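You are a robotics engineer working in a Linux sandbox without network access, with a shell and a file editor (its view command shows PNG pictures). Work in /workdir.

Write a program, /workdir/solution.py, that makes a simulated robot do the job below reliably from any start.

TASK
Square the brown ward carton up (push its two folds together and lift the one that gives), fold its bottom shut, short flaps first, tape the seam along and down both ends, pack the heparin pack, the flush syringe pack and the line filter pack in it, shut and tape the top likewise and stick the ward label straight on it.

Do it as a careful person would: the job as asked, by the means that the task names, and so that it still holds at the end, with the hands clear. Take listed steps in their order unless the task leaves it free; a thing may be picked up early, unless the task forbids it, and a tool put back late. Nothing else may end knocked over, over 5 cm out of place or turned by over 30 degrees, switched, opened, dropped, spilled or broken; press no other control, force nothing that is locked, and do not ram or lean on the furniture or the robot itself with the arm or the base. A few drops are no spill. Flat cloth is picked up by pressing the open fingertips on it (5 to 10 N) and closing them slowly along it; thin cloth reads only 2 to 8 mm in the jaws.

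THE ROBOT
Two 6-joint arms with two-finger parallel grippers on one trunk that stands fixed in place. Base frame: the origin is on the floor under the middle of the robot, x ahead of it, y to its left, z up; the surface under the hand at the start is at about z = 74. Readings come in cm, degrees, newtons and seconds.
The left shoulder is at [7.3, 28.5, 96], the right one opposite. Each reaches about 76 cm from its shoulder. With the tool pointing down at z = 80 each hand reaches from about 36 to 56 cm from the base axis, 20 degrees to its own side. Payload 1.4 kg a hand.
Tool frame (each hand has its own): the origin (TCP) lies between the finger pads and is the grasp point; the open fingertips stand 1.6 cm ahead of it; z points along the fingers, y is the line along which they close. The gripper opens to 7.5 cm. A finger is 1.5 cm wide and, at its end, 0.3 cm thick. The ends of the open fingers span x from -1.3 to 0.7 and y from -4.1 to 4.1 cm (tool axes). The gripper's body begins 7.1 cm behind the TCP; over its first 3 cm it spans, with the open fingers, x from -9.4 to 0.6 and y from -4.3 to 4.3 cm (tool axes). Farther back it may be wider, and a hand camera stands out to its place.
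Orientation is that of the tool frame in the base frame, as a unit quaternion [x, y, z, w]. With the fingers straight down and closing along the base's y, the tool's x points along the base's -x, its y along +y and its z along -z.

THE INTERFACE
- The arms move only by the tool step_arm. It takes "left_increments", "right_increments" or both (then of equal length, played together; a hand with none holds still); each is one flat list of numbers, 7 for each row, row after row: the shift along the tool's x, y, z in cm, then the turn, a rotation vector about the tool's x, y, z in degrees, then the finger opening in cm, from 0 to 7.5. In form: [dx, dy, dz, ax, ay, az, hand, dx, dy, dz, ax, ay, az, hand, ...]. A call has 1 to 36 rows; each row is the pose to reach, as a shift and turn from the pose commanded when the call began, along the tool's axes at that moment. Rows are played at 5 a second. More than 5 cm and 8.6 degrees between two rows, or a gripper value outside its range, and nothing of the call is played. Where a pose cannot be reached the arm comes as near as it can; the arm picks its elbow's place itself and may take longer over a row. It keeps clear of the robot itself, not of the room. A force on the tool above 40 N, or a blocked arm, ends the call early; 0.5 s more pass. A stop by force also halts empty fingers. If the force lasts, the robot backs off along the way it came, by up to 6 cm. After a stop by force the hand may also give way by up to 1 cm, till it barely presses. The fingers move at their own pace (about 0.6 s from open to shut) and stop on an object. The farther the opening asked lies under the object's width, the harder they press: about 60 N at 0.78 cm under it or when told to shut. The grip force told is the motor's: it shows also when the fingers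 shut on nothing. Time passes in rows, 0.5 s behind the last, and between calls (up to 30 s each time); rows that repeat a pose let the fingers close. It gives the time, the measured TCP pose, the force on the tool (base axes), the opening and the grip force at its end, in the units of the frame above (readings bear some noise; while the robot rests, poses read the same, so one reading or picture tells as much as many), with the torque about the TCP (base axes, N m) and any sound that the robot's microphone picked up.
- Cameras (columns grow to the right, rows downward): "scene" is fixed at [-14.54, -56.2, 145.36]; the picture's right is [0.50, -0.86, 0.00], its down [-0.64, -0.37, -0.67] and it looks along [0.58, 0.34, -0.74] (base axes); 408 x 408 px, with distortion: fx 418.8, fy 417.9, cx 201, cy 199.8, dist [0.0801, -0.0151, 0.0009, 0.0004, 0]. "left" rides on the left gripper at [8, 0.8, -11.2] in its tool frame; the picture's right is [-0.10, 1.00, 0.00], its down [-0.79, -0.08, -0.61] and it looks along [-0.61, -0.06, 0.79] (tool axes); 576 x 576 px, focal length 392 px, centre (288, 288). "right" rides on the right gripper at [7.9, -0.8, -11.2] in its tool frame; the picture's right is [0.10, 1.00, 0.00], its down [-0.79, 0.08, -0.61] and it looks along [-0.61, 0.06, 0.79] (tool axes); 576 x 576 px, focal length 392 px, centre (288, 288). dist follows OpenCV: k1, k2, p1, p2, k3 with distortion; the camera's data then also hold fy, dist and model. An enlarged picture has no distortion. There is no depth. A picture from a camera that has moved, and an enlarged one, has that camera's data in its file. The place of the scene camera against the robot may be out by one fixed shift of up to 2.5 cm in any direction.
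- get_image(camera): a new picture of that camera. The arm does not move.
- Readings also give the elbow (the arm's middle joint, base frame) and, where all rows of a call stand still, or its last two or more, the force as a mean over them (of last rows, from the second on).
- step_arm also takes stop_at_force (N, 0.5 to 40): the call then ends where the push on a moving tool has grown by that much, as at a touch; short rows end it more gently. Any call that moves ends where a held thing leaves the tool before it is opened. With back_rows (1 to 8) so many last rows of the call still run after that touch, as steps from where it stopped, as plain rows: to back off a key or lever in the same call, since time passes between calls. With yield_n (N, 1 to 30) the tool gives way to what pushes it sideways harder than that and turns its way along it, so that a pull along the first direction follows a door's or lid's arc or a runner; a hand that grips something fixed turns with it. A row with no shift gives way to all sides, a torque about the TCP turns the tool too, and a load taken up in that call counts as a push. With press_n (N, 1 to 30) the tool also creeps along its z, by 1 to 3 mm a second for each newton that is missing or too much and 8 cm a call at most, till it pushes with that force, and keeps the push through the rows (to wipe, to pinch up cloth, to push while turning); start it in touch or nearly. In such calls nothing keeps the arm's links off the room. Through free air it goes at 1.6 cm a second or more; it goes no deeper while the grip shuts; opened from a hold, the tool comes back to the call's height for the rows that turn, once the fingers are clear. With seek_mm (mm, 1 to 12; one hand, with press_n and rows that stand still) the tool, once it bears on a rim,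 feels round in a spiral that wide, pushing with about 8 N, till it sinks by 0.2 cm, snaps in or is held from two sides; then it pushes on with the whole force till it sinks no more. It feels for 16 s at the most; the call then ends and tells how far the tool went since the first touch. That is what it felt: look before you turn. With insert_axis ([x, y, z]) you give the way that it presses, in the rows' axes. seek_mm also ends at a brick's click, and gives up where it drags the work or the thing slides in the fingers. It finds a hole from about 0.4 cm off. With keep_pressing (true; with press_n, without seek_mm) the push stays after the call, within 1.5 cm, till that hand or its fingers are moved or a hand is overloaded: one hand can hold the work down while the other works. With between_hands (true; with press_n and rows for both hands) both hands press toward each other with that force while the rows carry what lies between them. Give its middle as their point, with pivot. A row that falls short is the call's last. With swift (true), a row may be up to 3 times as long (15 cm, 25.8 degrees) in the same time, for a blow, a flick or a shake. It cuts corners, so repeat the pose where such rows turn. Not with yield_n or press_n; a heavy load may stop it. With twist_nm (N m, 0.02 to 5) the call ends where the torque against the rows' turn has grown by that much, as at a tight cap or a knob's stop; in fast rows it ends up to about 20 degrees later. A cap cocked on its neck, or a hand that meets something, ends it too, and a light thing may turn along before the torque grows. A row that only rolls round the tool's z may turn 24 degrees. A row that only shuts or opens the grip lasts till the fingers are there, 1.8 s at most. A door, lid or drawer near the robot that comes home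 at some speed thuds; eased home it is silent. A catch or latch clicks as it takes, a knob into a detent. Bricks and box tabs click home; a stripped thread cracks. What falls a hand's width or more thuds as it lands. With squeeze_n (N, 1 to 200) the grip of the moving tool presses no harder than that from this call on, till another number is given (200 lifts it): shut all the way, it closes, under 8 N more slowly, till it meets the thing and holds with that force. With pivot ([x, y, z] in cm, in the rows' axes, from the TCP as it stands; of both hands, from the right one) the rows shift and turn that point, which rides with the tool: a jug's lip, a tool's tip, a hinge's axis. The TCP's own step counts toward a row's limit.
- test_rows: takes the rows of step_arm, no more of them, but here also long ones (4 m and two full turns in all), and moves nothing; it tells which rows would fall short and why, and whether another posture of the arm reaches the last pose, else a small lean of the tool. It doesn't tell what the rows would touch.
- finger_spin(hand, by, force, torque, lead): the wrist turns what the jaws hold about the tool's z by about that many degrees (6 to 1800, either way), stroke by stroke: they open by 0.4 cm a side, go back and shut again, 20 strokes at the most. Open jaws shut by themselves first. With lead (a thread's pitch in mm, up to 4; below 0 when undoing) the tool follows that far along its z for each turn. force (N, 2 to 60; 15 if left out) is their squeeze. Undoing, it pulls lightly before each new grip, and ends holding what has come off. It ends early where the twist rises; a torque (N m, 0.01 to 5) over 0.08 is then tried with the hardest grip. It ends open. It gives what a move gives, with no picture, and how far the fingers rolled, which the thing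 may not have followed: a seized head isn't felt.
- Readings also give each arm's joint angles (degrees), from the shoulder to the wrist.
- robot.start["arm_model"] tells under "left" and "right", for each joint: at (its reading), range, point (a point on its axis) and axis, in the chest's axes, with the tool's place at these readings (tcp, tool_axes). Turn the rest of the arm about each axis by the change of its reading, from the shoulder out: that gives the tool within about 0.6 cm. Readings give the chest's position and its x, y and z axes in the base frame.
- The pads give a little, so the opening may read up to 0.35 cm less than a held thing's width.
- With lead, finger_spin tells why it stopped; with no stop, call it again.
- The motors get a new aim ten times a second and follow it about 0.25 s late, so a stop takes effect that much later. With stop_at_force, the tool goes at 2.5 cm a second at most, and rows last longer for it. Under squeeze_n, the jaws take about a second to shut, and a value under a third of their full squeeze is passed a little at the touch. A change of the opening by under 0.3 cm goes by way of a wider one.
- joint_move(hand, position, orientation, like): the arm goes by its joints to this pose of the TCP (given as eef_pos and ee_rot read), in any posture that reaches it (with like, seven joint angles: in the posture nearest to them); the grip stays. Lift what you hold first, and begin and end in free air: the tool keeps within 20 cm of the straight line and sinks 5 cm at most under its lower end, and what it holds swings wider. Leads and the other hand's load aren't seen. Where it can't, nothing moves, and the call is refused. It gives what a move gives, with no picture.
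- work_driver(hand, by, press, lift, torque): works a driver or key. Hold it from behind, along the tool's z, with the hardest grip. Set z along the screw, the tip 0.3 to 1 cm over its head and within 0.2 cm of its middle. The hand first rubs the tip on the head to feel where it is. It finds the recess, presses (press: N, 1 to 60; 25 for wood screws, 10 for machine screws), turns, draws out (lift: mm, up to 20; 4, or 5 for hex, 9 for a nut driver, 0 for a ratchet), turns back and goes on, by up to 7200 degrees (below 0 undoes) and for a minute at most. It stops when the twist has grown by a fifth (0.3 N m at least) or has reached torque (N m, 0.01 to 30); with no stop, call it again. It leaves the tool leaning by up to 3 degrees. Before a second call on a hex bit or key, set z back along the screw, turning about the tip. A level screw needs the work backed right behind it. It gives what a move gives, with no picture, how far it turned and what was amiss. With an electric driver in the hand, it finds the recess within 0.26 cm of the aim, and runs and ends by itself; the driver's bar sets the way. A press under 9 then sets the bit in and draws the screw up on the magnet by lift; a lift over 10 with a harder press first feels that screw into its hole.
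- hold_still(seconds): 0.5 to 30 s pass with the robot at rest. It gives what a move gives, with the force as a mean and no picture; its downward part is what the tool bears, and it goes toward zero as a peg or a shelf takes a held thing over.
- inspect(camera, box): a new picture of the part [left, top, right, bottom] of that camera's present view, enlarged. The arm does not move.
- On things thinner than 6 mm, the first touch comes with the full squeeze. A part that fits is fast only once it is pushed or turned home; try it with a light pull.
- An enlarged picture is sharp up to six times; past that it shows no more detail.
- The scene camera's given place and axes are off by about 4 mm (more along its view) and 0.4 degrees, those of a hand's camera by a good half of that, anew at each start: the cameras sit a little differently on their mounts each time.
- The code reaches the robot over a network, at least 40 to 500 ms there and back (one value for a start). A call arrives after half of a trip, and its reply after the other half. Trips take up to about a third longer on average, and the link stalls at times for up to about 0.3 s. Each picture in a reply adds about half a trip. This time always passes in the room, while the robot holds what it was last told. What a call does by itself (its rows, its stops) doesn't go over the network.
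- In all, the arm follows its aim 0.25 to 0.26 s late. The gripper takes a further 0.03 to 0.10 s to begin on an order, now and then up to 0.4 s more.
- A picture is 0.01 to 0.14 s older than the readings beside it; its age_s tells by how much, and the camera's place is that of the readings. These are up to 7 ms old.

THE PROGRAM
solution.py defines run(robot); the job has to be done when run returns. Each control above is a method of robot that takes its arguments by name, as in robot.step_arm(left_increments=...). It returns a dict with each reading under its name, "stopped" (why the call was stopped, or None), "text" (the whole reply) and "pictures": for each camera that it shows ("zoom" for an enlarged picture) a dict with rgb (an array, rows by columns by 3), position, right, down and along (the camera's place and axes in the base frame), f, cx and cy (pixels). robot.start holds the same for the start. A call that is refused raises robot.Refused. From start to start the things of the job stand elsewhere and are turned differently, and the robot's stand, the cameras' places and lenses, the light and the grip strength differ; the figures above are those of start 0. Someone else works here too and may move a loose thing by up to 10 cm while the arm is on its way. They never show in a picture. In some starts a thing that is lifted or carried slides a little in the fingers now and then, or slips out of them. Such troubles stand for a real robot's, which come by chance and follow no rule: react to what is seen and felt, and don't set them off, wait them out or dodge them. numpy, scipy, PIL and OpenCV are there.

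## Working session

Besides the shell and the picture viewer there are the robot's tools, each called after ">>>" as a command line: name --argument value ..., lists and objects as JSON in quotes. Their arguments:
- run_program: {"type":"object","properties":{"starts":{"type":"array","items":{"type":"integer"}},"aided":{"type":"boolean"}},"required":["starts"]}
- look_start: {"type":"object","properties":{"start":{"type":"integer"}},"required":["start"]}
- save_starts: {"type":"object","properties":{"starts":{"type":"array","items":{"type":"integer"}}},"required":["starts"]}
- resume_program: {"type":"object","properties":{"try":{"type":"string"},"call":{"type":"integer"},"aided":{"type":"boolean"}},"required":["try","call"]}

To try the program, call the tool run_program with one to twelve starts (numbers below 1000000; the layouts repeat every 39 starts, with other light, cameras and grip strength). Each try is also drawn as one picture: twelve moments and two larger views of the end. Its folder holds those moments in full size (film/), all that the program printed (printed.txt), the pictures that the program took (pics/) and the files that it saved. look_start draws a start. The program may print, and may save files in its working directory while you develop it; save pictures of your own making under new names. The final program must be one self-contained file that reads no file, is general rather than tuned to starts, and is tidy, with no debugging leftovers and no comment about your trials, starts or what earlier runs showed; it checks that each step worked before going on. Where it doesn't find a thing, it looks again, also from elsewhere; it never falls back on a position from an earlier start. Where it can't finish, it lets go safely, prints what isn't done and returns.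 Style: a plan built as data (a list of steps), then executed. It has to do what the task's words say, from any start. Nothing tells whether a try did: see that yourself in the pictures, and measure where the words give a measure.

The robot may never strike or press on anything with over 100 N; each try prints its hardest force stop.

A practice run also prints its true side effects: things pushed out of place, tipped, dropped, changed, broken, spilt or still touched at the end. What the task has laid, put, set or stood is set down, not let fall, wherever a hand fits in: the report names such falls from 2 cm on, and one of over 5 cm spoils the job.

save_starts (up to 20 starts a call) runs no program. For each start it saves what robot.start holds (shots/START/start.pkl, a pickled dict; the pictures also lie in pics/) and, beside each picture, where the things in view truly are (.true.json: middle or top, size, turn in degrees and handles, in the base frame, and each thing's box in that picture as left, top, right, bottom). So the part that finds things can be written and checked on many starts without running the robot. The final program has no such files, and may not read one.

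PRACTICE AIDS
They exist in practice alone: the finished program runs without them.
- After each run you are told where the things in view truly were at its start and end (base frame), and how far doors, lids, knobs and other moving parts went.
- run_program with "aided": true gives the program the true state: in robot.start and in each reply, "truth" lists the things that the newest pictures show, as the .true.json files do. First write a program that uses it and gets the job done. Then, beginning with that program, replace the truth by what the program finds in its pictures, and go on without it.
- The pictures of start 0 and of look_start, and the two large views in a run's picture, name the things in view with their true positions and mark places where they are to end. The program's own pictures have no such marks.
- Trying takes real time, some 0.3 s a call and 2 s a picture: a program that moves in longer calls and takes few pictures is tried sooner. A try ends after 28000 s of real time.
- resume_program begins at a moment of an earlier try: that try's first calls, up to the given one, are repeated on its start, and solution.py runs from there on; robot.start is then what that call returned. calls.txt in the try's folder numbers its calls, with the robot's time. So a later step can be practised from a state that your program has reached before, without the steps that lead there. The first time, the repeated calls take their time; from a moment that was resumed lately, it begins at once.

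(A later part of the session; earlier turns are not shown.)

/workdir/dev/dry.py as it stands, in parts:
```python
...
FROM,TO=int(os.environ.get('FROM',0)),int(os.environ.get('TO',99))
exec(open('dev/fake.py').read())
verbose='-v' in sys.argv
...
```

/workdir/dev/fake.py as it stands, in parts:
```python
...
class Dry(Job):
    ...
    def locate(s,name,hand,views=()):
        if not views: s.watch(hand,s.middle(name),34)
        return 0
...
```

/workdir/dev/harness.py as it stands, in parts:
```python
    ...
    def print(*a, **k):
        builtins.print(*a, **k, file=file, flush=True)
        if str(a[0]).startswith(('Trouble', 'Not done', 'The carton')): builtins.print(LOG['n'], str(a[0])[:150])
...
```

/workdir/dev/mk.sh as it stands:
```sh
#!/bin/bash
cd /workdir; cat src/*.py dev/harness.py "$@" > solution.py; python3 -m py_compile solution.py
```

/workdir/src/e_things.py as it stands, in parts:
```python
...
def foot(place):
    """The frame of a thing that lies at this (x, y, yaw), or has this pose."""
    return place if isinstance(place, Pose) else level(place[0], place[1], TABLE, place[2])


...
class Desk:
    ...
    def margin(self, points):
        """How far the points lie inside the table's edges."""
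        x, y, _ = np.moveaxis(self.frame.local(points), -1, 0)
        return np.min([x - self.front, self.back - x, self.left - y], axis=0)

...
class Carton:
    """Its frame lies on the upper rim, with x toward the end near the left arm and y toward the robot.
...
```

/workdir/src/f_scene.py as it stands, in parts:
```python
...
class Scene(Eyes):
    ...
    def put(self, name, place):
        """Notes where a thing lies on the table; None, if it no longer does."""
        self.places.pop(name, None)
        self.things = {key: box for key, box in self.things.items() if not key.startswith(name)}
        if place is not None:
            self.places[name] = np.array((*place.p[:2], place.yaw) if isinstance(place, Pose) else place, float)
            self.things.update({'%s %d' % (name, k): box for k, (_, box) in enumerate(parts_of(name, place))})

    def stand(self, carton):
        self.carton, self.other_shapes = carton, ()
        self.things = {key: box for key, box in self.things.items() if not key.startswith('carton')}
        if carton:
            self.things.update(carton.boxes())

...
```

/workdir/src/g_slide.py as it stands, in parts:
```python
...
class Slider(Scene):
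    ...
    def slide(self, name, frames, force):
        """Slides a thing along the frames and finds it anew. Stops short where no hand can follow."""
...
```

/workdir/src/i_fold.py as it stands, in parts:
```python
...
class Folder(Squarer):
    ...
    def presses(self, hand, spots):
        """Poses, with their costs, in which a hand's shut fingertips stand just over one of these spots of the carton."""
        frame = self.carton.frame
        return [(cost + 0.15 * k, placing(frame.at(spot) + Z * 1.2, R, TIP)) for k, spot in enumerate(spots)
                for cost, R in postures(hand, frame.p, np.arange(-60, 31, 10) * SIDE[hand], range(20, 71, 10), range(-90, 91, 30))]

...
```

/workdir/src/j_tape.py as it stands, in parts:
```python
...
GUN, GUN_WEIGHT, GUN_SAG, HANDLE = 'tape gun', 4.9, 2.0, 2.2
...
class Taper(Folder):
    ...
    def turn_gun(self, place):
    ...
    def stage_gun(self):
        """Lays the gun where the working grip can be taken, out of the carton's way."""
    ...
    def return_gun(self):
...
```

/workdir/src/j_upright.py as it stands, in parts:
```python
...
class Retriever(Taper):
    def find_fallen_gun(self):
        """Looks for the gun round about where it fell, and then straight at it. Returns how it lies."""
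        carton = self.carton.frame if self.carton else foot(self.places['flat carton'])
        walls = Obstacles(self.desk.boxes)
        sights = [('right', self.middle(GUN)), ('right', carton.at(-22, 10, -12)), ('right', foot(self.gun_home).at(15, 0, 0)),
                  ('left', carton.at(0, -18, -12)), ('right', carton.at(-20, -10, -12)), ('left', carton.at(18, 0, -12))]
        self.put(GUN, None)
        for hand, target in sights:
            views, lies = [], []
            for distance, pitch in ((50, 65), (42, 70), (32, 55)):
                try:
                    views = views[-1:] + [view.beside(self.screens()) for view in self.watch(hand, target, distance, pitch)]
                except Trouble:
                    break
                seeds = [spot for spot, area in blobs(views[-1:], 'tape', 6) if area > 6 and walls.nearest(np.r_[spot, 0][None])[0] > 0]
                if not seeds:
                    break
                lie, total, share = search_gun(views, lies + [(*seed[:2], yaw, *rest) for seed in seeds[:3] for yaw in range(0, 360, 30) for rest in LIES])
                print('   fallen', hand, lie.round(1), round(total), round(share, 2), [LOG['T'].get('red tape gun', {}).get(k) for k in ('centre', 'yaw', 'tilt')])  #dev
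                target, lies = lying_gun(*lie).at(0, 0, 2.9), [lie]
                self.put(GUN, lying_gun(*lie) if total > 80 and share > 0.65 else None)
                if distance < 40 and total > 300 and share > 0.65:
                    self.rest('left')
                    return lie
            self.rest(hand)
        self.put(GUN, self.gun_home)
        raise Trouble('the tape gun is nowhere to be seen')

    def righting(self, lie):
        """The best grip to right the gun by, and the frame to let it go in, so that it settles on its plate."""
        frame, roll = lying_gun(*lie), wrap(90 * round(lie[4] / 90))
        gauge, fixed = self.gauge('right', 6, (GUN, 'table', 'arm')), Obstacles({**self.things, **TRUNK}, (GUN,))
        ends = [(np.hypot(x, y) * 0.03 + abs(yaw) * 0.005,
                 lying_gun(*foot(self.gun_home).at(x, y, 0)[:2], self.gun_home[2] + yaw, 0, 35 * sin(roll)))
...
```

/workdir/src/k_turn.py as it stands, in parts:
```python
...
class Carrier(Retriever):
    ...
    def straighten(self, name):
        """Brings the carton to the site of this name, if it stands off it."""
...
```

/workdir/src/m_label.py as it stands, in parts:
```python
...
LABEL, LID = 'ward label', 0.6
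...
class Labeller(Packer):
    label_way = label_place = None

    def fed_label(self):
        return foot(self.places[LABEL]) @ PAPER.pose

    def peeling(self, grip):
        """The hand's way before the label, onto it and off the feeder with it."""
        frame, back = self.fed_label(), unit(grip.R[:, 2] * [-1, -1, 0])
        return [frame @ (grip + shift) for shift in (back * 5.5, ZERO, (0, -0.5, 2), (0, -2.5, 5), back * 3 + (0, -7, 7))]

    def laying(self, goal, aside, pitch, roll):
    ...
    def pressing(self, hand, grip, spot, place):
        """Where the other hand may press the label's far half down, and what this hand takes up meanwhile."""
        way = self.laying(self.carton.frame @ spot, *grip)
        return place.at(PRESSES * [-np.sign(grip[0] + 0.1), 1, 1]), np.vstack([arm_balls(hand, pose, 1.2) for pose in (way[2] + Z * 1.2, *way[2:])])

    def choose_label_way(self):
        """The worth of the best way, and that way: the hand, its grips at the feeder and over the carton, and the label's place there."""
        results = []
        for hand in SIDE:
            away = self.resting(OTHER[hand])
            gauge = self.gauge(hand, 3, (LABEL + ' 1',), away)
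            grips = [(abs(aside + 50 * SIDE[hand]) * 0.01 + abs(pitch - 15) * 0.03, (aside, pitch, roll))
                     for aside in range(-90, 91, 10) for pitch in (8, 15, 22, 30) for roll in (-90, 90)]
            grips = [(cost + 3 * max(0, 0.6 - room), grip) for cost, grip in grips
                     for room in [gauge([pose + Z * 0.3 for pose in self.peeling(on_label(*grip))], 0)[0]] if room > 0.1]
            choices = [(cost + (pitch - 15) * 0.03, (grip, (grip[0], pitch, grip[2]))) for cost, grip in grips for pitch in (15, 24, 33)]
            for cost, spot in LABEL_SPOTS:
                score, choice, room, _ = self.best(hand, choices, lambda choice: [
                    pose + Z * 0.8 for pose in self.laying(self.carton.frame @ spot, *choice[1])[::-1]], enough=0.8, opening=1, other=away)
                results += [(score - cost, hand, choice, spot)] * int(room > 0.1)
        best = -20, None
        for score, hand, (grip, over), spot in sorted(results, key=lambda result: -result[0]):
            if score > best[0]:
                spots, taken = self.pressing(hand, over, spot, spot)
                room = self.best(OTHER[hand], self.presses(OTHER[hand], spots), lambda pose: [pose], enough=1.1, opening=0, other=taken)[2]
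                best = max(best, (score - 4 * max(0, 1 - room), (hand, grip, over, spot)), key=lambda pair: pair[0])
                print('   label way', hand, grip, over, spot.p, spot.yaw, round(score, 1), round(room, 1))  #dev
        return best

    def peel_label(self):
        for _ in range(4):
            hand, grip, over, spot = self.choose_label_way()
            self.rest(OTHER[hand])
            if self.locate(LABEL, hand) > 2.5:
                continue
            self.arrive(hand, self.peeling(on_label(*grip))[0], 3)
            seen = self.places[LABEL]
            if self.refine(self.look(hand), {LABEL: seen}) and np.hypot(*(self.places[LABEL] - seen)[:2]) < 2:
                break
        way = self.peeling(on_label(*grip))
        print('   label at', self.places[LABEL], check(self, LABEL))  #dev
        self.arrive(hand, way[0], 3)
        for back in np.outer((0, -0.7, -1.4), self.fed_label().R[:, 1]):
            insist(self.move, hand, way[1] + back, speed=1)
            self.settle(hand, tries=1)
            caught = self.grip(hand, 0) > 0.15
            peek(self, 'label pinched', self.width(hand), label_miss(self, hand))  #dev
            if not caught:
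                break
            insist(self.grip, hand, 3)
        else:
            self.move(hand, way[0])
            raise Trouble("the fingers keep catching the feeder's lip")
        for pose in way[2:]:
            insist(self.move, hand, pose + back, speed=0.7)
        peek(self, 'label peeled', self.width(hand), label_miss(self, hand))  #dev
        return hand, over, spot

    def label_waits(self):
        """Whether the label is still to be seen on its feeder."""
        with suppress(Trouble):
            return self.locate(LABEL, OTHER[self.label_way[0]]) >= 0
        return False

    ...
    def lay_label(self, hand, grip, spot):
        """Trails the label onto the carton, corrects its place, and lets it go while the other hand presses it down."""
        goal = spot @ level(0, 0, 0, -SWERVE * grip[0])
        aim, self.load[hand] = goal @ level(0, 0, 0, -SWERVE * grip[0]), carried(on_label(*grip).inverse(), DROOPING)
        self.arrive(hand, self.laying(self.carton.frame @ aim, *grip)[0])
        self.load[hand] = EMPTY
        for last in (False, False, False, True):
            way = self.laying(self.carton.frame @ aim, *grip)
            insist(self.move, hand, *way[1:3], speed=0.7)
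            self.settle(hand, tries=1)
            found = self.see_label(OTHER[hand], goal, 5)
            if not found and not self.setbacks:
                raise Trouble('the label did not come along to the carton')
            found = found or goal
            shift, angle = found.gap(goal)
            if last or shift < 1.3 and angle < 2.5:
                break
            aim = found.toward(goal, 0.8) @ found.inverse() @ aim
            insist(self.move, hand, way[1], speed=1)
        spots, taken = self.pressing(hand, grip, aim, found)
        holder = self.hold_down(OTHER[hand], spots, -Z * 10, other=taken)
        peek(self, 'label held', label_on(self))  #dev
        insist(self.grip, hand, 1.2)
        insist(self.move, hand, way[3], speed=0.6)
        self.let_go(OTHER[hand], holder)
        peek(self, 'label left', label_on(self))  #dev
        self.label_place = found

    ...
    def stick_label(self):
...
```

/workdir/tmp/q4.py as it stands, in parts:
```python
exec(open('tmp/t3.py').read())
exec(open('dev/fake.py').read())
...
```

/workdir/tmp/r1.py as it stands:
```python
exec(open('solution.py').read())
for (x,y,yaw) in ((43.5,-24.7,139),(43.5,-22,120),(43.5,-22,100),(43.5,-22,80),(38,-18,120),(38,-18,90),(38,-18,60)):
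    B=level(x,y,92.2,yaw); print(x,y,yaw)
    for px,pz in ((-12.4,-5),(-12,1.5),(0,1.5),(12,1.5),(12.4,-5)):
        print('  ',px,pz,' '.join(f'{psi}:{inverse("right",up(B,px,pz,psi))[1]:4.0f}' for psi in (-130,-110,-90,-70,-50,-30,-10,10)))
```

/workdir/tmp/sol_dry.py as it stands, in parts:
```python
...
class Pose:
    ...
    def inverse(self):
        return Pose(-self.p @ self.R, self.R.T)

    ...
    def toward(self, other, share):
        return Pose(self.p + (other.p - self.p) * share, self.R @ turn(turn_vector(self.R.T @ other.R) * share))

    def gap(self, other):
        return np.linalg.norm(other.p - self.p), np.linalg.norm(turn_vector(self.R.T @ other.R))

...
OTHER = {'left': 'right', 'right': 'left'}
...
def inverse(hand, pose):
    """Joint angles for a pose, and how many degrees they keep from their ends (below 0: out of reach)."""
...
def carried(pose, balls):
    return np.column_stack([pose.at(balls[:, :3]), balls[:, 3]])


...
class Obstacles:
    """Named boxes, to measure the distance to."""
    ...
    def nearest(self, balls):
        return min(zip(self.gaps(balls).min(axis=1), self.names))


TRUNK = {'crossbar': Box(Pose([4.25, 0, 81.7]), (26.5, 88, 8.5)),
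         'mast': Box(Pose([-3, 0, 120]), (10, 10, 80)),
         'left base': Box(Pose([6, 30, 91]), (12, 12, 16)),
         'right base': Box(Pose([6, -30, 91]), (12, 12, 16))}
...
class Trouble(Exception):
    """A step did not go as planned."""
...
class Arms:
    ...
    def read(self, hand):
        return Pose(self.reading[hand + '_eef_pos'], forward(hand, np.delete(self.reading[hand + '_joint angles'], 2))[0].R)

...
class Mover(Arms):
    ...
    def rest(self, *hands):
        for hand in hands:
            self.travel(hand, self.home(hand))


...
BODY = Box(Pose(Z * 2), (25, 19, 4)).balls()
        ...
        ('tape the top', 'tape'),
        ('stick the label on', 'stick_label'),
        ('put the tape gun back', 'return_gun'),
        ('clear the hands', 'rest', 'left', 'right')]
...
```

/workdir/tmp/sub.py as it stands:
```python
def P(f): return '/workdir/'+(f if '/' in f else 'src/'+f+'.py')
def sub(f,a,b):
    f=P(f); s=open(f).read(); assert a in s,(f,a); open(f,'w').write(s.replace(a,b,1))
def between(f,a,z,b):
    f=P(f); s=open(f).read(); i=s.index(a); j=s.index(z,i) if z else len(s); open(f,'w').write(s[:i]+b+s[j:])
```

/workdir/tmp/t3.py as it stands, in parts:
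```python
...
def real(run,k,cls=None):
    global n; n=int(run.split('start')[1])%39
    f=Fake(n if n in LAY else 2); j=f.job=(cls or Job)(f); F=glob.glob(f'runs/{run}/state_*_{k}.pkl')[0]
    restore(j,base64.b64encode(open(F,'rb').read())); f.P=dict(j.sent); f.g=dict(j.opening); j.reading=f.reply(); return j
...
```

```bash
cd /workdir && cat > tmp/e1.py <<'E'
from sub import *
sub('m_label',"    label_way = label_place = None\n","    label_way = label_place = None\n    label_taken = False\n")
sub('m_label','''    def choose_label_way(self):
''','''    def pressing_room(self, hand, grip, spot, place):
        spots, taken = self.pressing(hand, grip, spot, place)
        return self.best(OTHER[hand], self.presses(OTHER[hand], spots), lambda pose: [pose], enough=1.1, opening=0, other=taken)[2]

    def best_label_way(self):
''')
sub('m_label',"""                spots, taken = self.pressing(hand, over, spot, spot)
                room = self.best(OTHER[hand], self.presses(OTHER[hand], spots), lambda pose: [pose], enough=1.1, opening=0, other=taken)[2]
""","""                room = self.pressing_room(hand, over, spot, spot)
""")
sub('m_label',"""    def peel_label(self):
        for _ in range(4):
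            hand, grip, over, spot = self.choose_label_way()
""",'''    def clear_feeder(self):
        """A carton that leaves only cramped grips on the label is set farther from the feeder, if the hands can carry it there."""
        here, fixed, sites = self.carton, Obstacles({**TRUNK, **self.things}, ('carton',)), []
        for shift in ((0, 0, 0), (-4, 0, 0), (-4, 4, 0), (0, 5, 0))[:1 if self.setbacks else None]:
            place = here.values[:3] + shift
            body = carried(foot(place), BODY)
            if not any(shift) or min(fixed.nearest(body)[0] - 1, self.desk.margin(body[:, :3]).min() + 1) > 0:
                self.stand(Carton([*place, *here.values[3:]], here.height))
                sites.append((self.best_label_way()[0] - 0.7 * any(shift), tuple(place)))
                if sites[-1][0] > -0.8:
                    break
        self.stand(here)
        print('   label sites', np.round([s[0] for s in sites], 1))  #dev
        self.label_site = np.array(max(sites)[1])
        self.straighten('label_site')

    def peel_label(self):
        for _ in range(4):
            _, best = self.best_label_way()
            if not best:
                raise Trouble('no hand can take the label to the carton')
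            hand, grip, over, spot = best
''')
sub('m_label',"return self.locate(LABEL, OTHER[self.label_way[0]]) >= 0","return not self.label_taken and self.locate(LABEL, self.label_way[0]) >= 0")
sub('m_label',"""            found = found or goal
            shift, angle = found.gap(goal)
            if last or shift < 1.3 and angle < 2.5:
                break
            aim = found.toward(goal, 0.8) @ found.inverse() @ aim
""","""            self.label_taken |= bool(found)
            found = found or goal
            (shift, angle), mend = found.gap(goal), found.toward(goal, 0.8) @ found.inverse()
            fair = abs(found.p[1]) < 3.9 and angle < 5
            if last or shift < 1.3 and angle < 2.5 or fair and self.pressing_room(hand, grip, mend @ aim, mend @ found) < 0.3:
                break
            aim = mend @ aim
""")
sub('n_plan',"        ('stick the label on', 'stick_label'),\n","        ('make room at the label feeder', 'clear_feeder'),\n        ('stick the label on', 'stick_label'),\n")
sub('j_tape',"""        self.rest('left')
        self.locate(GUN, 'right')
        if np.linalg.norm((self.places[GUN] - self.gun_start) / (1, 1, 5)) > 2.5:
            self.turn_gun(self.gun_start)
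        for _ in range(3):
            if np.hypot(*(self.places[GUN] - self.gun_home)[:2]) < 2.5:
                return
            here = foot(self.places[GUN])
            self.slide(GUN, [here.toward(foot(self.gun_home), share) for share in np.linspace(0, 1, 8)], 9)
        raise Trouble('the tape gun does not slide back to its place')
""","""        def lies_at(place, angle):
            return max(np.divide(foot(self.places[GUN]).gap(foot(place)), (2.5, angle))) < 1

        self.rest('left')
        self.locate(GUN, 'right')
        if not (lies_at(self.gun_start, 10) or lies_at(self.gun_home, 24)):
            self.turn_gun(self.gun_start)
        for _ in range(3):
            if lies_at(self.gun_home, 24):
                return
            here = foot(self.places[GUN])
            self.slide(GUN, [here.toward(foot(self.gun_home), share) for share in np.linspace(0, 1, 8)], 9)
        raise Trouble('the tape gun does not slide back to its place')
""")
E
PYTHONPATH=tmp python3 tmp/e1.py; dev/mk.sh dev/r1.py; grep -n "choose_label_way\|PLAN\[" dev/*.py | head; cat dev/dry.py | tail -25; (OMP_NUM_THREADS=1 timeout 100 python3 dev/dry.py 24 > tmp/o1 2>&1 &) ; cat > tmp/q2.py <<'E'
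exec(open('tmp/t3.py').read()); exec(open('dev/fake.py').read())
j=real('101_start1036',14,Dry)
j.put(GUN,(21.6,-57.3,28)); j.setbacks=2
j.stage_gun(); print('ok',j.places[GUN])
j=real('101_start1038',15,Dry); j.setbacks=0
j.clear_feeder(); print(j.carton.values); j.stick_label(); j.return_gun(); print('ok')
E
OMP_NUM_THREADS=1 python3 tmp/q2.py 2>&1 | grep -v "label way" | cut -c1-200; cat tmp/o1 | cut -c1-200
```

```text
dev/harness.py:88:def ended(job, k, t): print(f"== {k} {PLAN[k][1]} #{LOG['n']} {time.time() - t:.0f}s cpu {time.process_time():.0f}", check(job) if k == 0 else ''); snapshot(job, k + 1)
        if worst:
            st=[f for f in traceback.extract_stack() if f.name not in('call','play','move','step_arm','travel','arrive')][-1]
            s.msgs.append(f'{st.name}:{st.lineno} '+', '.join(f'{h[0]} {n} {v:.1f}' for (h,n),v in worst.items()))
        return s.reply()
    def other(s,**k): s.n+=1; return s.reply()
    get_image=inspect=hold_still=other
def peek(*a,**k): pass
truth=carton_miss=gun_miss=label_miss=label_on=peek
def snapshot(job,k): pickle.dump(({a:b for a,b in job.__dict__.items() if a!='robot'},job.robot.P,job.robot.g),open(f'tmp/dry/{n}_{k}.pkl','wb'))
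FROM,TO=int(os.environ.get('FROM',0)),int(os.environ.get('TO',99))
exec(open('dev/fake.py').read())
verbose='-v' in sys.argv
for n in [int(a) for a in sys.argv[1:] if a!='-v'] or [n for n in LAY if FULL(LAY[n])]:
    f=Fake(n); f.job=Dry(f); f.job.truth=LAY[n]; out=io.StringIO(); t=time.time(); LOG['n']=0
    if FROM:
        if not os.path.exists(f'tmp/dry/{n}_{FROM}.pkl'): print(n,'no state'); continue
        d,f.P,f.g=pickle.load(open(f'tmp/dry/{n}_{FROM}.pkl','rb')); f.job.__dict__.update(d)
    with contextlib.redirect_stdout(sys.stdout if verbose else out):
        for k,(w,name,*a) in list(enumerate(PLAN))[FROM:TO]:
            LOG['step']=name
            try: getattr(f.job,name)(*a)
            except Trouble as e: print('TROUBLE',k,name,e,[f'{q.name}:{q.lineno}' for q in traceback.extract_tb(e.__traceback__)][2:]); break
            snapshot(f.job,k+1)
    L=out.getvalue().splitlines(); keep=[l.strip()[:220] for l in L if 'TROUBLE' in l or (os.environ.get('SHOW') and any(w in l for w in os.environ['SHOW'].split(',')))]
    print(n,getattr(f.job,'site',''),f.n,getattr(f,'tests',0),f'{time.time()-t:.0f}s',sum('slide' in l for l in L),'|'.join(keep),'|'.join(dict.fromkeys(f.msgs))[:400],flush=True)
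   slide tape gun right [ 21.6 -57.3] [ 29.1 -49.8] 0 room 2.6
   stage [ 25. -56. -41.] [ 25. -56. -41.] [ 31. -50.   9.]
   take tape gun 0.0
ok [ 31.14 -49.69   8.95]
   label sites [-2.2 -0.6]
[ 36.96 -24.04 123.17  -0.12  90.    90.02  90.    89.96]
   label at [  71.49  -23.99 -109.35] 
   hold [-1.03 -4.28  0.6 ] [-0.56  0.53 -0.64] (np.float64(1.1513306695473824), 'carton outer flap')
   take tape gun 0.0
ok
```

>>> run_program --starts '[1065,1069,1072,1075,1076,1077,1083,1084,1085,1086,1087,1090]' --aided false

```text
start 1065: the program ran to its end; ended at 2075 s after 1068 calls; force stops 0; side effects: none; picture: runs/102_start1065/film.png
truly, at the start (base frame, cm): brown ward carton middle [32.7, -17.1, 74.2], turned -135.0 degrees; heparin pack middle [35.9, 3.2, 76.1], turned 53.0 degrees; brown ward carton inside top [29.3, -13.8, 81.8], turned -135.0 degrees; flush syringe pack middle [57.4, 1.0, 75.8], turned 38.0 degrees; line filter pack middle [45.1, -5.7, 76.0], turned 177.0 degrees; ward label middle [66.6, -7.2, 81.5], turned -135.0 degrees; brown ward carton left wall middle [35.1, -14.6, 74.8], turned to 2.0 degrees (shut 90.0, open 0.0); brown ward carton left top flap middle [41.3, -20.8, 74.8], turned to 0.0 degrees (shut 90.0, open 0.0); brown ward carton front top flap middle [39.1, -23.6, 74.2], turned to 0.0 degrees (shut 90.0, open 0.0); brown ward carton left bottom flap middle [29.0, -8.5, 74.8], turned to 0.0 degrees (shut 90.0, open 0.0); brown ward carton back wall middle [22.1, -27.7, 75.1], turned to 178.0 degrees (shut 90.0, open 0.0); brown ward carton back top flap middle [28.5, -34.2, 75.1], turned to 0.0 degrees (shut 90.0, open 0.0); brown ward carton front bottom flap middle [26.2, -10.7, 74.2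], turned to 0.0 degrees (shut 90.0, open 0.0); brown ward carton back bottom flap middle [15.6, -21.3, 75.1], turned to 0.0 degrees (shut 90.0, open 0.0); carton leaflet middle [55.5, -50.6, 87.3], turned -135.0 degrees; label feeder middle [68.4, -9.1, 77.7], turned -135.0 degrees
truly, at the end (base frame, cm): brown ward carton middle [45.6, -16.5, 79.5], turned -55.0 degrees; ward label middle [38.1, -22.4, 85.0], turned -144.0 degrees; red tape gun middle [6.4, -51.8, 76.9], turned -14.0 degrees; brown ward carton back wall middle [33.1, -25.5, 79.5], turned to 90.7 degrees (shut 90.0, open 0.0); brown ward carton back top flap middle [36.2, -23.3, 84.8], turned to 90.3 degrees (shut 90.0, open 0.0); blue band vial middle [-3.3, -64.6, 77.5], turned -165.0 degrees; green band vial middle [2.2, -70.1, 77.5], turned -125.0 degrees; brown ward carton left top flap middle [35.1, -15.0, 84.4], turned to 90.0 degrees (shut 90.0, open 0.0); brown ward carton front top flap middle [42.4, -18.7, 84.8], turned to 90.3 degrees (shut 90.0, open 0.0); carton leaflet middle [55.5, -50.6, 87.3], turned -135.0 degrees; brown ward carton left wall middle [32.9, -11.9, 79.5], turned to 89.3 degrees (shut 90.0, open 0.0)
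truly, parts that move: brown ward carton left wall turns from 90 (shut) to 0 (open) degrees: 2 at the start, 2 to 135 on the way, 89.3 at the end; brown ward carton left top flap turns from 90 (shut) to 0 (open) degrees: 0 at the start, -2.5 to 135.4 on the way, 90 at the end; brown ward carton front top flap turns from 90 (shut) to 0 (open) degrees: 0 at the start, -1.5 to 90.4 on the way, 90.3 at the end; brown ward carton left bottom flap turns from 90 (shut) to 0 (open) degrees: 0 at the start, -45.5 to 147.5 on the way, 89.7 at the end; brown ward carton back wall turns from 90 (shut) to 0 (open) degrees: 178 at the start, 45 to 178 on the way, 90.7 at the end; brown ward carton back top flap turns from 90 (shut) to 0 (open) degrees: 0 at the start, -1.4 to 90.4 on the way, 90.3 at the end; brown ward carton front bottom flap turns from 90 (shut) to 0 (open) degrees: 0 at the start, 0 to 90.3 on the way, 90 at the end; brown ward carton back bottom flap turns from 90 (shut) to 0 (open) degrees: 0 at the start, -1.3 to 90.3 on the way, 90 at the end
417 Trouble while trying to pack the flush syringe pack: the carton is not standing where it was
844 Trouble while trying to put the tape gun back: the tape gun does not slide back to its place
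852 Trouble while trying to put the tape gun back: there is no room to turn the tape gun
917 Trouble while trying to put the tape gun back: the tape gun does not slide back to its place
998 Trouble while trying to put the tape gun back: the tape gun does not slide back to its place
1067 Trouble while trying to put the tape gun back: the tape gun does not slide back to its place
1068 Not done: put the tape gun back; clear the hands

start 1069: the program ran to its end; ended at 1487 s after 695 calls; force stops 0; side effects: none; picture: runs/102_start1069/film.png
truly, at the start (base frame, cm): brown ward carton middle [45.7, -26.5, 74.2], turned -140.0 degrees; heparin pack middle [55.1, -3.2, 76.1], turned 3.0 degrees; brown ward carton inside top [42.7, -22.9, 81.8], turned -140.0 degrees; flush syringe pack middle [66.3, -6.4, 75.8], turned -138.0 degrees; line filter pack middle [63.8, -21.6, 76.0], turned 146.0 degrees; ward label middle [78.4, -8.9, 81.5], turned -148.0 degrees; brown ward carton back wall middle [34.2, -36.1, 75.1], turned to 178.0 degrees (shut 90.0, open 0.0); brown ward carton back bottom flap middle [28.3, -29.0, 75.1], turned to 0.0 degrees (shut 90.0, open 0.0); brown ward carton back top flap middle [40.0, -43.1, 75.1], turned to 0.0 degrees (shut 90.0, open 0.0); brown ward carton front bottom flap middle [39.9, -19.5, 74.2], turned to 0.0 degrees (shut 90.0, open 0.0); brown ward carton left wall middle [48.4, -24.3, 74.8], turned to 2.0 degrees (shut 90.0, open 0.0); brown ward carton front top flap middle [51.5, -33.6, 74.2], turned to 0.0 degrees (shut 90.0, open 0.0); brown ward carton left bottom flap middle [42.9, -17.6, 74.8], turned to 0.0 degrees (shut 90.0, open 0.0); brown ward carton left top flap middle [54.0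, -31.1, 74.8], turned to 0.0 degrees (shut 90.0, open 0.0); red tape gun middle [27.8, -61.7, 76.9], turned -40.0 degrees
truly, at the end (base frame, cm): brown ward carton middle [47.1, -19.3, 79.5], turned -56.0 degrees; ward label middle [42.8, -21.9, 85.0], turned -149.0 degrees; red band vial middle [-0.2, -60.6, 77.5], turned -145.0 degrees; yellow band vial middle [5.3, -66.1, 77.5], turned -105.0 degrees; red tape gun middle [28.1, -61.8, 76.9], turned -40.0 degrees; blue band vial middle [10.8, -71.6, 77.5], turned -165.0 degrees; brown ward carton back wall middle [34.3, -27.9, 79.5], turned to 90.2 degrees (shut 90.0, open 0.0); brown ward carton back top flap middle [37.5, -25.7, 84.8], turned to 90.3 degrees (shut 90.0, open 0.0); brown ward carton right top flap middle [44.8, -29.7, 84.4], turned to 90.0 degrees (shut 90.0, open 0.0); brown ward carton left top flap middle [36.6, -17.4, 84.4], turned to 90.0 degrees (shut 90.0, open 0.0); brown ward carton right wall middle [46.9, -32.9, 79.5], turned to 89.8 degrees (shut 90.0, open 0.0); brown ward carton front top flap middle [43.9, -21.4, 84.8], turned to 90.3 degrees (shut 90.0, open 0.0); brown ward carton left wall middle [34.5, -14.3, 79.5], turned to 89.8 degrees (shut 90.0, open 0.0)
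truly, parts that move: brown ward carton back wall turns from 90 (shut) to 0 (open) degrees: 178 at the start, 45 to 178 on the way, 90.2 at the end; brown ward carton back bottom flap turns from 90 (shut) to 0 (open) degrees: 0 at the start, 0 to 90.3 on the way, 90 at the end; brown ward carton back top flap turns from 90 (shut) to 0 (open) degrees: 0 at the start, -1.9 to 90.4 on the way, 90.3 at the end; brown ward carton front bottom flap turns from 90 (shut) to 0 (open) degrees: 0 at the start, 0 to 90.4 on the way, 90 at the end; brown ward carton left wall turns from 90 (shut) to 0 (open) degrees: 2 at the start, 2 to 135 on the way, 89.8 at the end; brown ward carton front top flap turns from 90 (shut) to 0 (open) degrees: 0 at the start, -0.7 to 90.4 on the way, 90.3 at the end; brown ward carton left bottom flap turns from 90 (shut) to 0 (open) degrees: 0 at the start, -46.2 to 151.8 on the way, 89.7 at the end; brown ward carton left top flap turns from 90 (shut) to 0 (open) degrees: 0 at the start, 0 to 135.4 on the way, 90 at the end
695 The carton is packed, taped and labelled.

start 1072: the program ran to its end; ended at 1750 s after 830 calls; force stops 0; side effects: none; picture: runs/102_start1072/film.png
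truly, at the start (base frame, cm): brown ward carton middle [39.7, -24.2, 74.2], turned -135.0 degrees; heparin pack middle [55.3, -10.5, 76.1], turned -167.0 degrees; brown ward carton inside top [36.4, -20.9, 81.8], turned -135.0 degrees; flush syringe pack middle [61.9, -1.4, 75.8], turned -34.0 degrees; line filter pack middle [65.9, -22.2, 76.0], turned 118.0 degrees; ward label middle [73.7, -14.3, 81.5], turned -135.0 degrees; brown ward carton back wall middle [29.1, -34.8, 75.1], turned to 178.0 degrees (shut 90.0, open 0.0); brown ward carton back top flap middle [35.6, -41.2, 75.1], turned to 0.0 degrees (shut 90.0, open 0.0); brown ward carton back bottom flap middle [22.7, -28.3, 75.1], turned to 0.0 degrees (shut 90.0, open 0.0); brown ward carton left wall middle [42.2, -21.7, 74.8], turned to 2.0 degrees (shut 90.0, open 0.0); brown ward carton front top flap middle [46.2, -30.7, 74.2], turned to 0.0 degrees (shut 90.0, open 0.0); brown ward carton left top flap middle [48.4, -27.9, 74.8], turned to 0.0 degrees (shut 90.0, open 0.0); brown ward carton front bottom flap middle [33.3, -17.7, 74.2], turned to 0.0 degrees (shut 90.0, open 0.0); brown ward carton left bottom flap middle [36.0, -15.5, 74.8], turned to 0.0 degrees (shut 90.0, open 0.0); red tape gun middle [13.1, -55.7, 76.9], turned -35.0 degrees; carton leaflet middle [62.6, -57.7, 87.3], turned -135.0 degrees
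truly, at the end (base frame, cm): brown ward carton middle [49.2, -18.4, 79.5], turned -57.0 degrees; ward label middle [39.6, -22.5, 85.0], turned -147.0 degrees; red tape gun middle [12.3, -54.7, 76.9], turned -34.0 degrees; brown ward carton back wall middle [36.3, -26.7, 79.5], turned to 90.2 degrees (shut 90.0, open 0.0); yellow band vial middle [-1.8, -66.1, 77.5], turned -105.0 degrees; brown ward carton back top flap middle [39.5, -24.7, 84.8], turned to 90.3 degrees (shut 90.0, open 0.0); red band vial middle [-7.3, -60.6, 77.5], turned -145.0 degrees; blue band vial middle [3.7, -71.6, 77.5], turned -165.0 degrees; brown ward carton right top flap middle [46.8, -28.8, 84.4], turned to 90.0 degrees (shut 90.0, open 0.0); green band vial middle [9.2, -77.1, 77.5], turned -125.0 degrees; brown ward carton right wall middle [48.8, -32.0, 79.5], turned to 89.8 degrees (shut 90.0, open 0.0); brown ward carton left top flap middle [38.8, -16.4, 84.4], turned to 90.0 degrees (shut 90.0, open 0.0); brown ward carton front top flap middle [46.0, -20.4, 84.8], turned to 90.2 degrees (shut 90.0, open 0.0); brown ward carton left wall middle [36.7, -13.2, 79.5], turned to 89.8 degrees (shut 90.0, open 0.0); green vial adapter middle [-14.4, -68.4, 75.7], turned 45.0 degrees
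truly, parts that move: brown ward carton back wall turns from 90 (shut) to 0 (open) degrees: 178 at the start, 45 to 178 on the way, 90.2 at the end; brown ward carton back top flap turns from 90 (shut) to 0 (open) degrees: 0 at the start, -0.9 to 90.4 on the way, 90.3 at the end; brown ward carton back bottom flap turns from 90 (shut) to 0 (open) degrees: 0 at the start, -1.1 to 90.3 on the way, 90 at the end; brown ward carton left wall turns from 90 (shut) to 0 (open) degrees: 2 at the start, 2 to 135 on the way, 89.8 at the end; brown ward carton front top flap turns from 90 (shut) to 0 (open) degrees: 0 at the start, -1.4 to 90.4 on the way, 90.2 at the end; brown ward carton left top flap turns from 90 (shut) to 0 (open) degrees: 0 at the start, -0.9 to 135.5 on the way, 90 at the end; brown ward carton front bottom flap turns from 90 (shut) to 0 (open) degrees: 0 at the start, 0 to 90.4 on the way, 90 at the end; brown ward carton left bottom flap turns from 90 (shut) to 0 (open) degrees: 0 at the start, -45.4 to 150.3 on the way, 89.7 at the end
498 Trouble while trying to pack the line filter pack: stopped in row 19 (right hand): the held thing left the tool; the commanded pose is now the measure
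830 The carton is packed, taped and labelled.

start 1075: the program ran to its end; ended at 1852 s after 838 calls; force stops 0; side effects: none; picture: runs/102_start1075/film.png
truly, at the start (base frame, cm): brown ward carton middle [51.3, -27.7, 74.2], turned -133.0 degrees; heparin pack middle [60.4, -4.8, 76.1], turned -135.0 degrees; brown ward carton inside top [47.9, -24.5, 81.8], turned -133.0 degrees; flush syringe pack middle [67.6, -9.9, 75.8], turned -116.0 degrees; line filter pack middle [73.7, -28.7, 76.0], turned 63.0 degrees; ward label middle [79.1, -13.9, 81.5], turned -128.0 degrees; brown ward carton back bottom flap middle [34.4, -32.4, 75.1], turned to 0.0 degrees (shut 90.0, open 0.0); brown ward carton back wall middle [41.1, -38.7, 75.1], turned to 178.0 degrees (shut 90.0, open 0.0); brown ward carton back top flap middle [47.7, -44.9, 75.1], turned to 0.0 degrees (shut 90.0, open 0.0); brown ward carton front bottom flap middle [44.6, -21.5, 74.2], turned to 0.0 degrees (shut 90.0, open 0.0); brown ward carton left bottom flap middle [47.3, -19.2, 74.8], turned to 0.0 degrees (shut 90.0, open 0.0); brown ward carton left wall middle [53.7, -25.2, 74.8], turned to 2.0 degrees (shut 90.0, open 0.0); red tape gun middle [26.2, -54.9, 76.9], turned -41.0 degrees; brown ward carton front top flap middle [58.0, -34.0, 74.2], turned to 0.0 degrees (shut 90.0, open 0.0); brown ward carton left top flap middle [60.1, -31.1, 74.8], turned to 0.0 degrees (shut 90.0, open 0.0)
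truly, at the end (base frame, cm): brown ward carton middle [49.5, -18.6, 79.5], turned -50.0 degrees; ward label middle [42.0, -25.0, 85.0], turned -140.0 degrees; red tape gun middle [26.3, -54.7, 76.9], turned -41.0 degrees; red band vial middle [3.3, -64.1, 77.5], turned -145.0 degrees; yellow band vial middle [8.8, -69.7, 77.5], turned -105.0 degrees; brown ward carton back wall middle [37.9, -28.6, 79.5], turned to 90.5 degrees (shut 90.0, open 0.0); brown ward carton back top flap middle [40.8, -26.2, 84.8], turned to 90.3 degrees (shut 90.0, open 0.0); blue band vial middle [14.3, -75.2, 77.5], turned -165.0 degrees; brown ward carton left top flap middle [38.9, -18.0, 84.4], turned to 90.0 degrees (shut 90.0, open 0.0); brown ward carton right top flap middle [48.5, -29.2, 84.4], turned to 90.0 degrees (shut 90.0, open 0.0); green band vial middle [19.9, -80.7, 77.5], turned -125.0 degrees; brown ward carton left wall middle [36.4, -15.1, 79.5], turned to 89.5 degrees (shut 90.0, open 0.0); brown ward carton front top flap middle [46.6, -21.1, 84.8], turned to 90.2 degrees (shut 90.0, open 0.0); brown ward carton right wall middle [50.9, -32.1, 79.5], turned to 89.5 degrees (shut 90.0, open 0.0)
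truly, parts that move: brown ward carton back bottom flap turns from 90 (shut) to 0 (open) degrees: 0 at the start, -1.5 to 90.3 on the way, 90 at the end; brown ward carton back wall turns from 90 (shut) to 0 (open) degrees: 178 at the start, 45 to 178 on the way, 90.5 at the end; brown ward carton back top flap turns from 90 (shut) to 0 (open) degrees: 0 at the start, -1.3 to 90.4 on the way, 90.3 at the end; brown ward carton front bottom flap turns from 90 (shut) to 0 (open) degrees: 0 at the start, -0.8 to 90.4 on the way, 90 at the end; brown ward carton left bottom flap turns from 90 (shut) to 0 (open) degrees: 0 at the start, -46.1 to 148.9 on the way, 89.7 at the end; brown ward carton left wall turns from 90 (shut) to 0 (open) degrees: 2 at the start, 2 to 135 on the way, 89.5 at the end; brown ward carton front top flap turns from 90 (shut) to 0 (open) degrees: 0 at the start, -0.1 to 90.3 on the way, 90.2 at the end; brown ward carton left top flap turns from 90 (shut) to 0 (open) degrees: 0 at the start, -0.3 to 134.5 on the way, 90 at the end
196 Trouble while trying to tape the bottom: stopped in row 9 (right hand): the held thing left the tool; the commanded pose is now the measured one
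231 Trouble while trying to tape the bottom: the tape gun has slipped from the fingers
429 Trouble while trying to pack the flush syringe pack: stopped in row 12 (right hand): the held thing left the tool; the commanded pose is now the measu
838 The carton is packed, taped and labelled.

start 1076: the program ran to its end; ended at 1516 s after 704 calls; force stops 0; side effects: none; picture: runs/102_start1076/film.png
truly, at the start (base frame, cm): brown ward carton middle [37.4, -15.3, 74.2], turned -108.0 degrees; heparin pack middle [45.6, 5.2, 76.1], turned 19.0 degrees; brown ward carton inside top [32.9, -13.9, 81.8], turned -108.0 degrees; flush syringe pack middle [57.5, -2.6, 75.8], turned -153.0 degrees; line filter pack middle [55.9, -24.8, 76.0], turned -49.0 degrees; ward label middle [71.2, -13.7, 81.5], turned -145.0 degrees; brown ward carton back wall middle [32.8, -29.6, 75.1], turned to 178.0 degrees (shut 90.0, open 0.0); brown ward carton back bottom flap middle [24.1, -26.8, 75.1], turned to 0.0 degrees (shut 90.0, open 0.0); brown ward carton back top flap middle [41.5, -32.4, 75.1], turned to 0.0 degrees (shut 90.0, open 0.0); brown ward carton front bottom flap middle [28.7, -12.5, 74.2], turned to 0.0 degrees (shut 90.0, open 0.0); brown ward carton left wall middle [38.5, -12.0, 74.8], turned to 2.0 degrees (shut 90.0, open 0.0); brown ward carton front top flap middle [46.1, -18.1, 74.2], turned to 0.0 degrees (shut 90.0, open 0.0); brown ward carton left bottom flap middle [30.2, -9.3, 74.8], turned to 0.0 degrees (shut 90.0, open 0.0); brown ward carton left top flap middle [46.8, -14.7, 74.8], turned to 0.0 degrees (shut 90.0, open 0.0); carton leaflet middle [44.9, -60.3, 87.3], turned -143.0 degrees; red tape gun middle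 [7.0, -53.1, 76.9], turned -29.0 degrees
truly, at the end (base frame, cm): brown ward carton middle [47.8, -17.9, 79.5], turned -55.0 degrees; ward label middle [39.8, -24.1, 85.0], turned -144.0 degrees; red tape gun middle [7.0, -52.4, 76.9], turned -30.0 degrees; brown ward carton back wall middle [35.3, -26.9, 79.5], turned to 90.2 degrees (shut 90.0, open 0.0); brown ward carton back top flap middle [38.5, -24.7, 84.8], turned to 90.3 degrees (shut 90.0, open 0.0); carton leaflet middle [44.9, -60.3, 87.3], turned -143.0 degrees; blue band vial middle [-3.3, -71.6, 77.5], turned -165.0 degrees; green band vial middle [2.2, -77.1, 77.5], turned -125.0 degrees; brown ward carton left top flap middle [37.3, -16.4, 84.4], turned to 90.0 degrees (shut 90.0, open 0.0); brown ward carton left wall middle [35.1, -13.3, 79.5], turned to 89.8 degrees (shut 90.0, open 0.0); brown ward carton front top flap middle [44.7, -20.1, 84.8], turned to 90.2 degrees (shut 90.0, open 0.0)
truly, parts that move: brown ward carton back wall turns from 90 (shut) to 0 (open) degrees: 178 at the start, 45 to 178 on the way, 90.2 at the end; brown ward carton back bottom flap turns from 90 (shut) to 0 (open) degrees: 0 at the start, -1.5 to 90.3 on the way, 90 at the end; brown ward carton back top flap turns from 90 (shut) to 0 (open) degrees: 0 at the start, -1.9 to 90.4 on the way, 90.3 at the end; brown ward carton front bottom flap turns from 90 (shut) to 0 (open) degrees: 0 at the start, 0 to 90.3 on the way, 90 at the end; brown ward carton left wall turns from 90 (shut) to 0 (open) degrees: 2 at the start, 2 to 135 on the way, 89.8 at the end; brown ward carton front top flap turns from 90 (shut) to 0 (open) degrees: 0 at the start, -1.3 to 90.4 on the way, 90.2 at the end; brown ward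 carton left bottom flap turns from 90 (shut) to 0 (open) degrees: 0 at the start, -45.5 to 152.4 on the way, 89.7 at the end; brown ward carton left top flap turns from 90 (shut) to 0 (open) degrees: 0 at the start, -0.7 to 135.5 on the way, 90 at the end
704 The carton is packed, taped and labelled.

start 1077: the program ran to its end; ended at 1568 s after 703 calls; force stops 0; side effects: none; picture: runs/102_start1077/film.png
truly, at the start (base frame, cm): heparin pack middle [44.3, 4.0, 76.1], turned 35.0 degrees; brown ward carton inside top [31.4, -18.6, 81.8], turned -142.0 degrees; flush syringe pack middle [54.1, -7.2, 75.8], turned 84.0 degrees; line filter pack middle [55.8, 9.6, 76.0], turned 172.0 degrees; ward label middle [72.1, -22.7, 81.5], turned -109.0 degrees; brown ward carton left wall middle [37.1, -20.1, 74.8], turned to 2.0 degrees (shut 90.0, open 0.0); brown ward carton back wall middle [22.6, -31.6, 75.1], turned to 178.0 degrees (shut 90.0, open 0.0); brown ward carton front top flap middle [40.0, -29.5, 74.2], turned to 0.0 degrees (shut 90.0, open 0.0); brown ward carton front bottom flap middle [28.7, -15.2, 74.2], turned to 0.0 degrees (shut 90.0, open 0.0); brown ward carton left bottom flap middle [31.6, -13.3, 74.8], turned to 0.0 degrees (shut 90.0, open 0.0); brown ward carton left top flap middle [42.5, -27.0, 74.8], turned to 0.0 degrees (shut 90.0, open 0.0); brown ward carton back top flap middle [28.3, -38.8, 75.1], turned to 0.0 degrees (shut 90.0, open 0.0); brown ward carton back bottom flap middle [16.9, -24.5, 75.1], turned to 0.0 degrees (shut 90.0, open 0.0); red tape gun middle [10.3, -51.4, 76.9], turned -16.0 degrees; carton leaflet middle [58.6, -54.3, 87.3], turned -139.0 degrees
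truly, at the end (base frame, cm): brown ward carton middle [44.2, -19.4, 79.5], turned -55.0 degrees; ward label middle [40.2, -22.0, 85.0], turned -145.0 degrees; red tape gun middle [10.6, -51.5, 76.9], turned -15.0 degrees; brown ward carton back wall middle [31.7, -28.4, 79.5], turned to 90.5 degrees (shut 90.0, open 0.0); brown ward carton back top flap middle [34.8, -26.2, 84.8], turned to 90.0 degrees (shut 90.0, open 0.0); brown ward carton right top flap middle [42.2, -30.0, 84.4], turned to 89.9 degrees (shut 90.0, open 0.0); blue band vial middle [0.2, -68.1, 77.5], turned -165.0 degrees; yellow band vial middle [-5.3, -62.6, 77.5], turned -105.0 degrees; brown ward carton right wall middle [44.4, -33.1, 79.5], turned to 89.5 degrees (shut 90.0, open 0.0); brown ward carton left top flap middle [33.7, -17.9, 84.4], turned to 89.9 degrees (shut 90.0, open 0.0); brown ward carton back bottom flap middle [34.8, -26.2, 74.2], turned to 90.0 degrees (shut 90.0, open 0.0); green band vial middle [5.7, -73.6, 77.5], turned -125.0 degrees; brown ward carton front top flap middle [41.1, -21.7, 84.8], turned to 90.2 degrees (shut 90.0, open 0.0); brown ward carton left wall middle [31.5, -14.8, 79.5], turned to 89.5 degrees (shut 90.0, open 0.0); carton leaflet middle [58.6, -54.3, 87.3], turned -139.0 degrees
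truly, parts that move: brown ward carton left wall turns from 90 (shut) to 0 (open) degrees: 2 at the start, 2 to 135 on the way, 89.5 at the end; brown ward carton back wall turns from 90 (shut) to 0 (open) degrees: 178 at the start, 45 to 178 on the way, 90.5 at the end; brown ward carton front top flap turns from 90 (shut) to 0 (open) degrees: 0 at the start, -1.2 to 90.4 on the way, 90.2 at the end; brown ward carton front bottom flap turns from 90 (shut) to 0 (open) degrees: 0 at the start, 0 to 90.5 on the way, 90 at the end; brown ward carton left bottom flap turns from 90 (shut) to 0 (open) degrees: 0 at the start, -45.7 to 147 on the way, 89.7 at the end; brown ward carton left top flap turns from 90 (shut) to 0 (open) degrees: 0 at the start, -0.1 to 135.2 on the way, 89.9 at the end; brown ward carton back top flap turns from 90 (shut) to 0 (open) degrees: 0 at the start, -0.8 to 90.4 on the way, 90 at the end; brown ward carton back bottom flap turns from 90 (shut) to 0 (open) degrees: 0 at the start, 0 to 90.5 on the way, 90 at the end
703 The carton is packed, taped and labelled.

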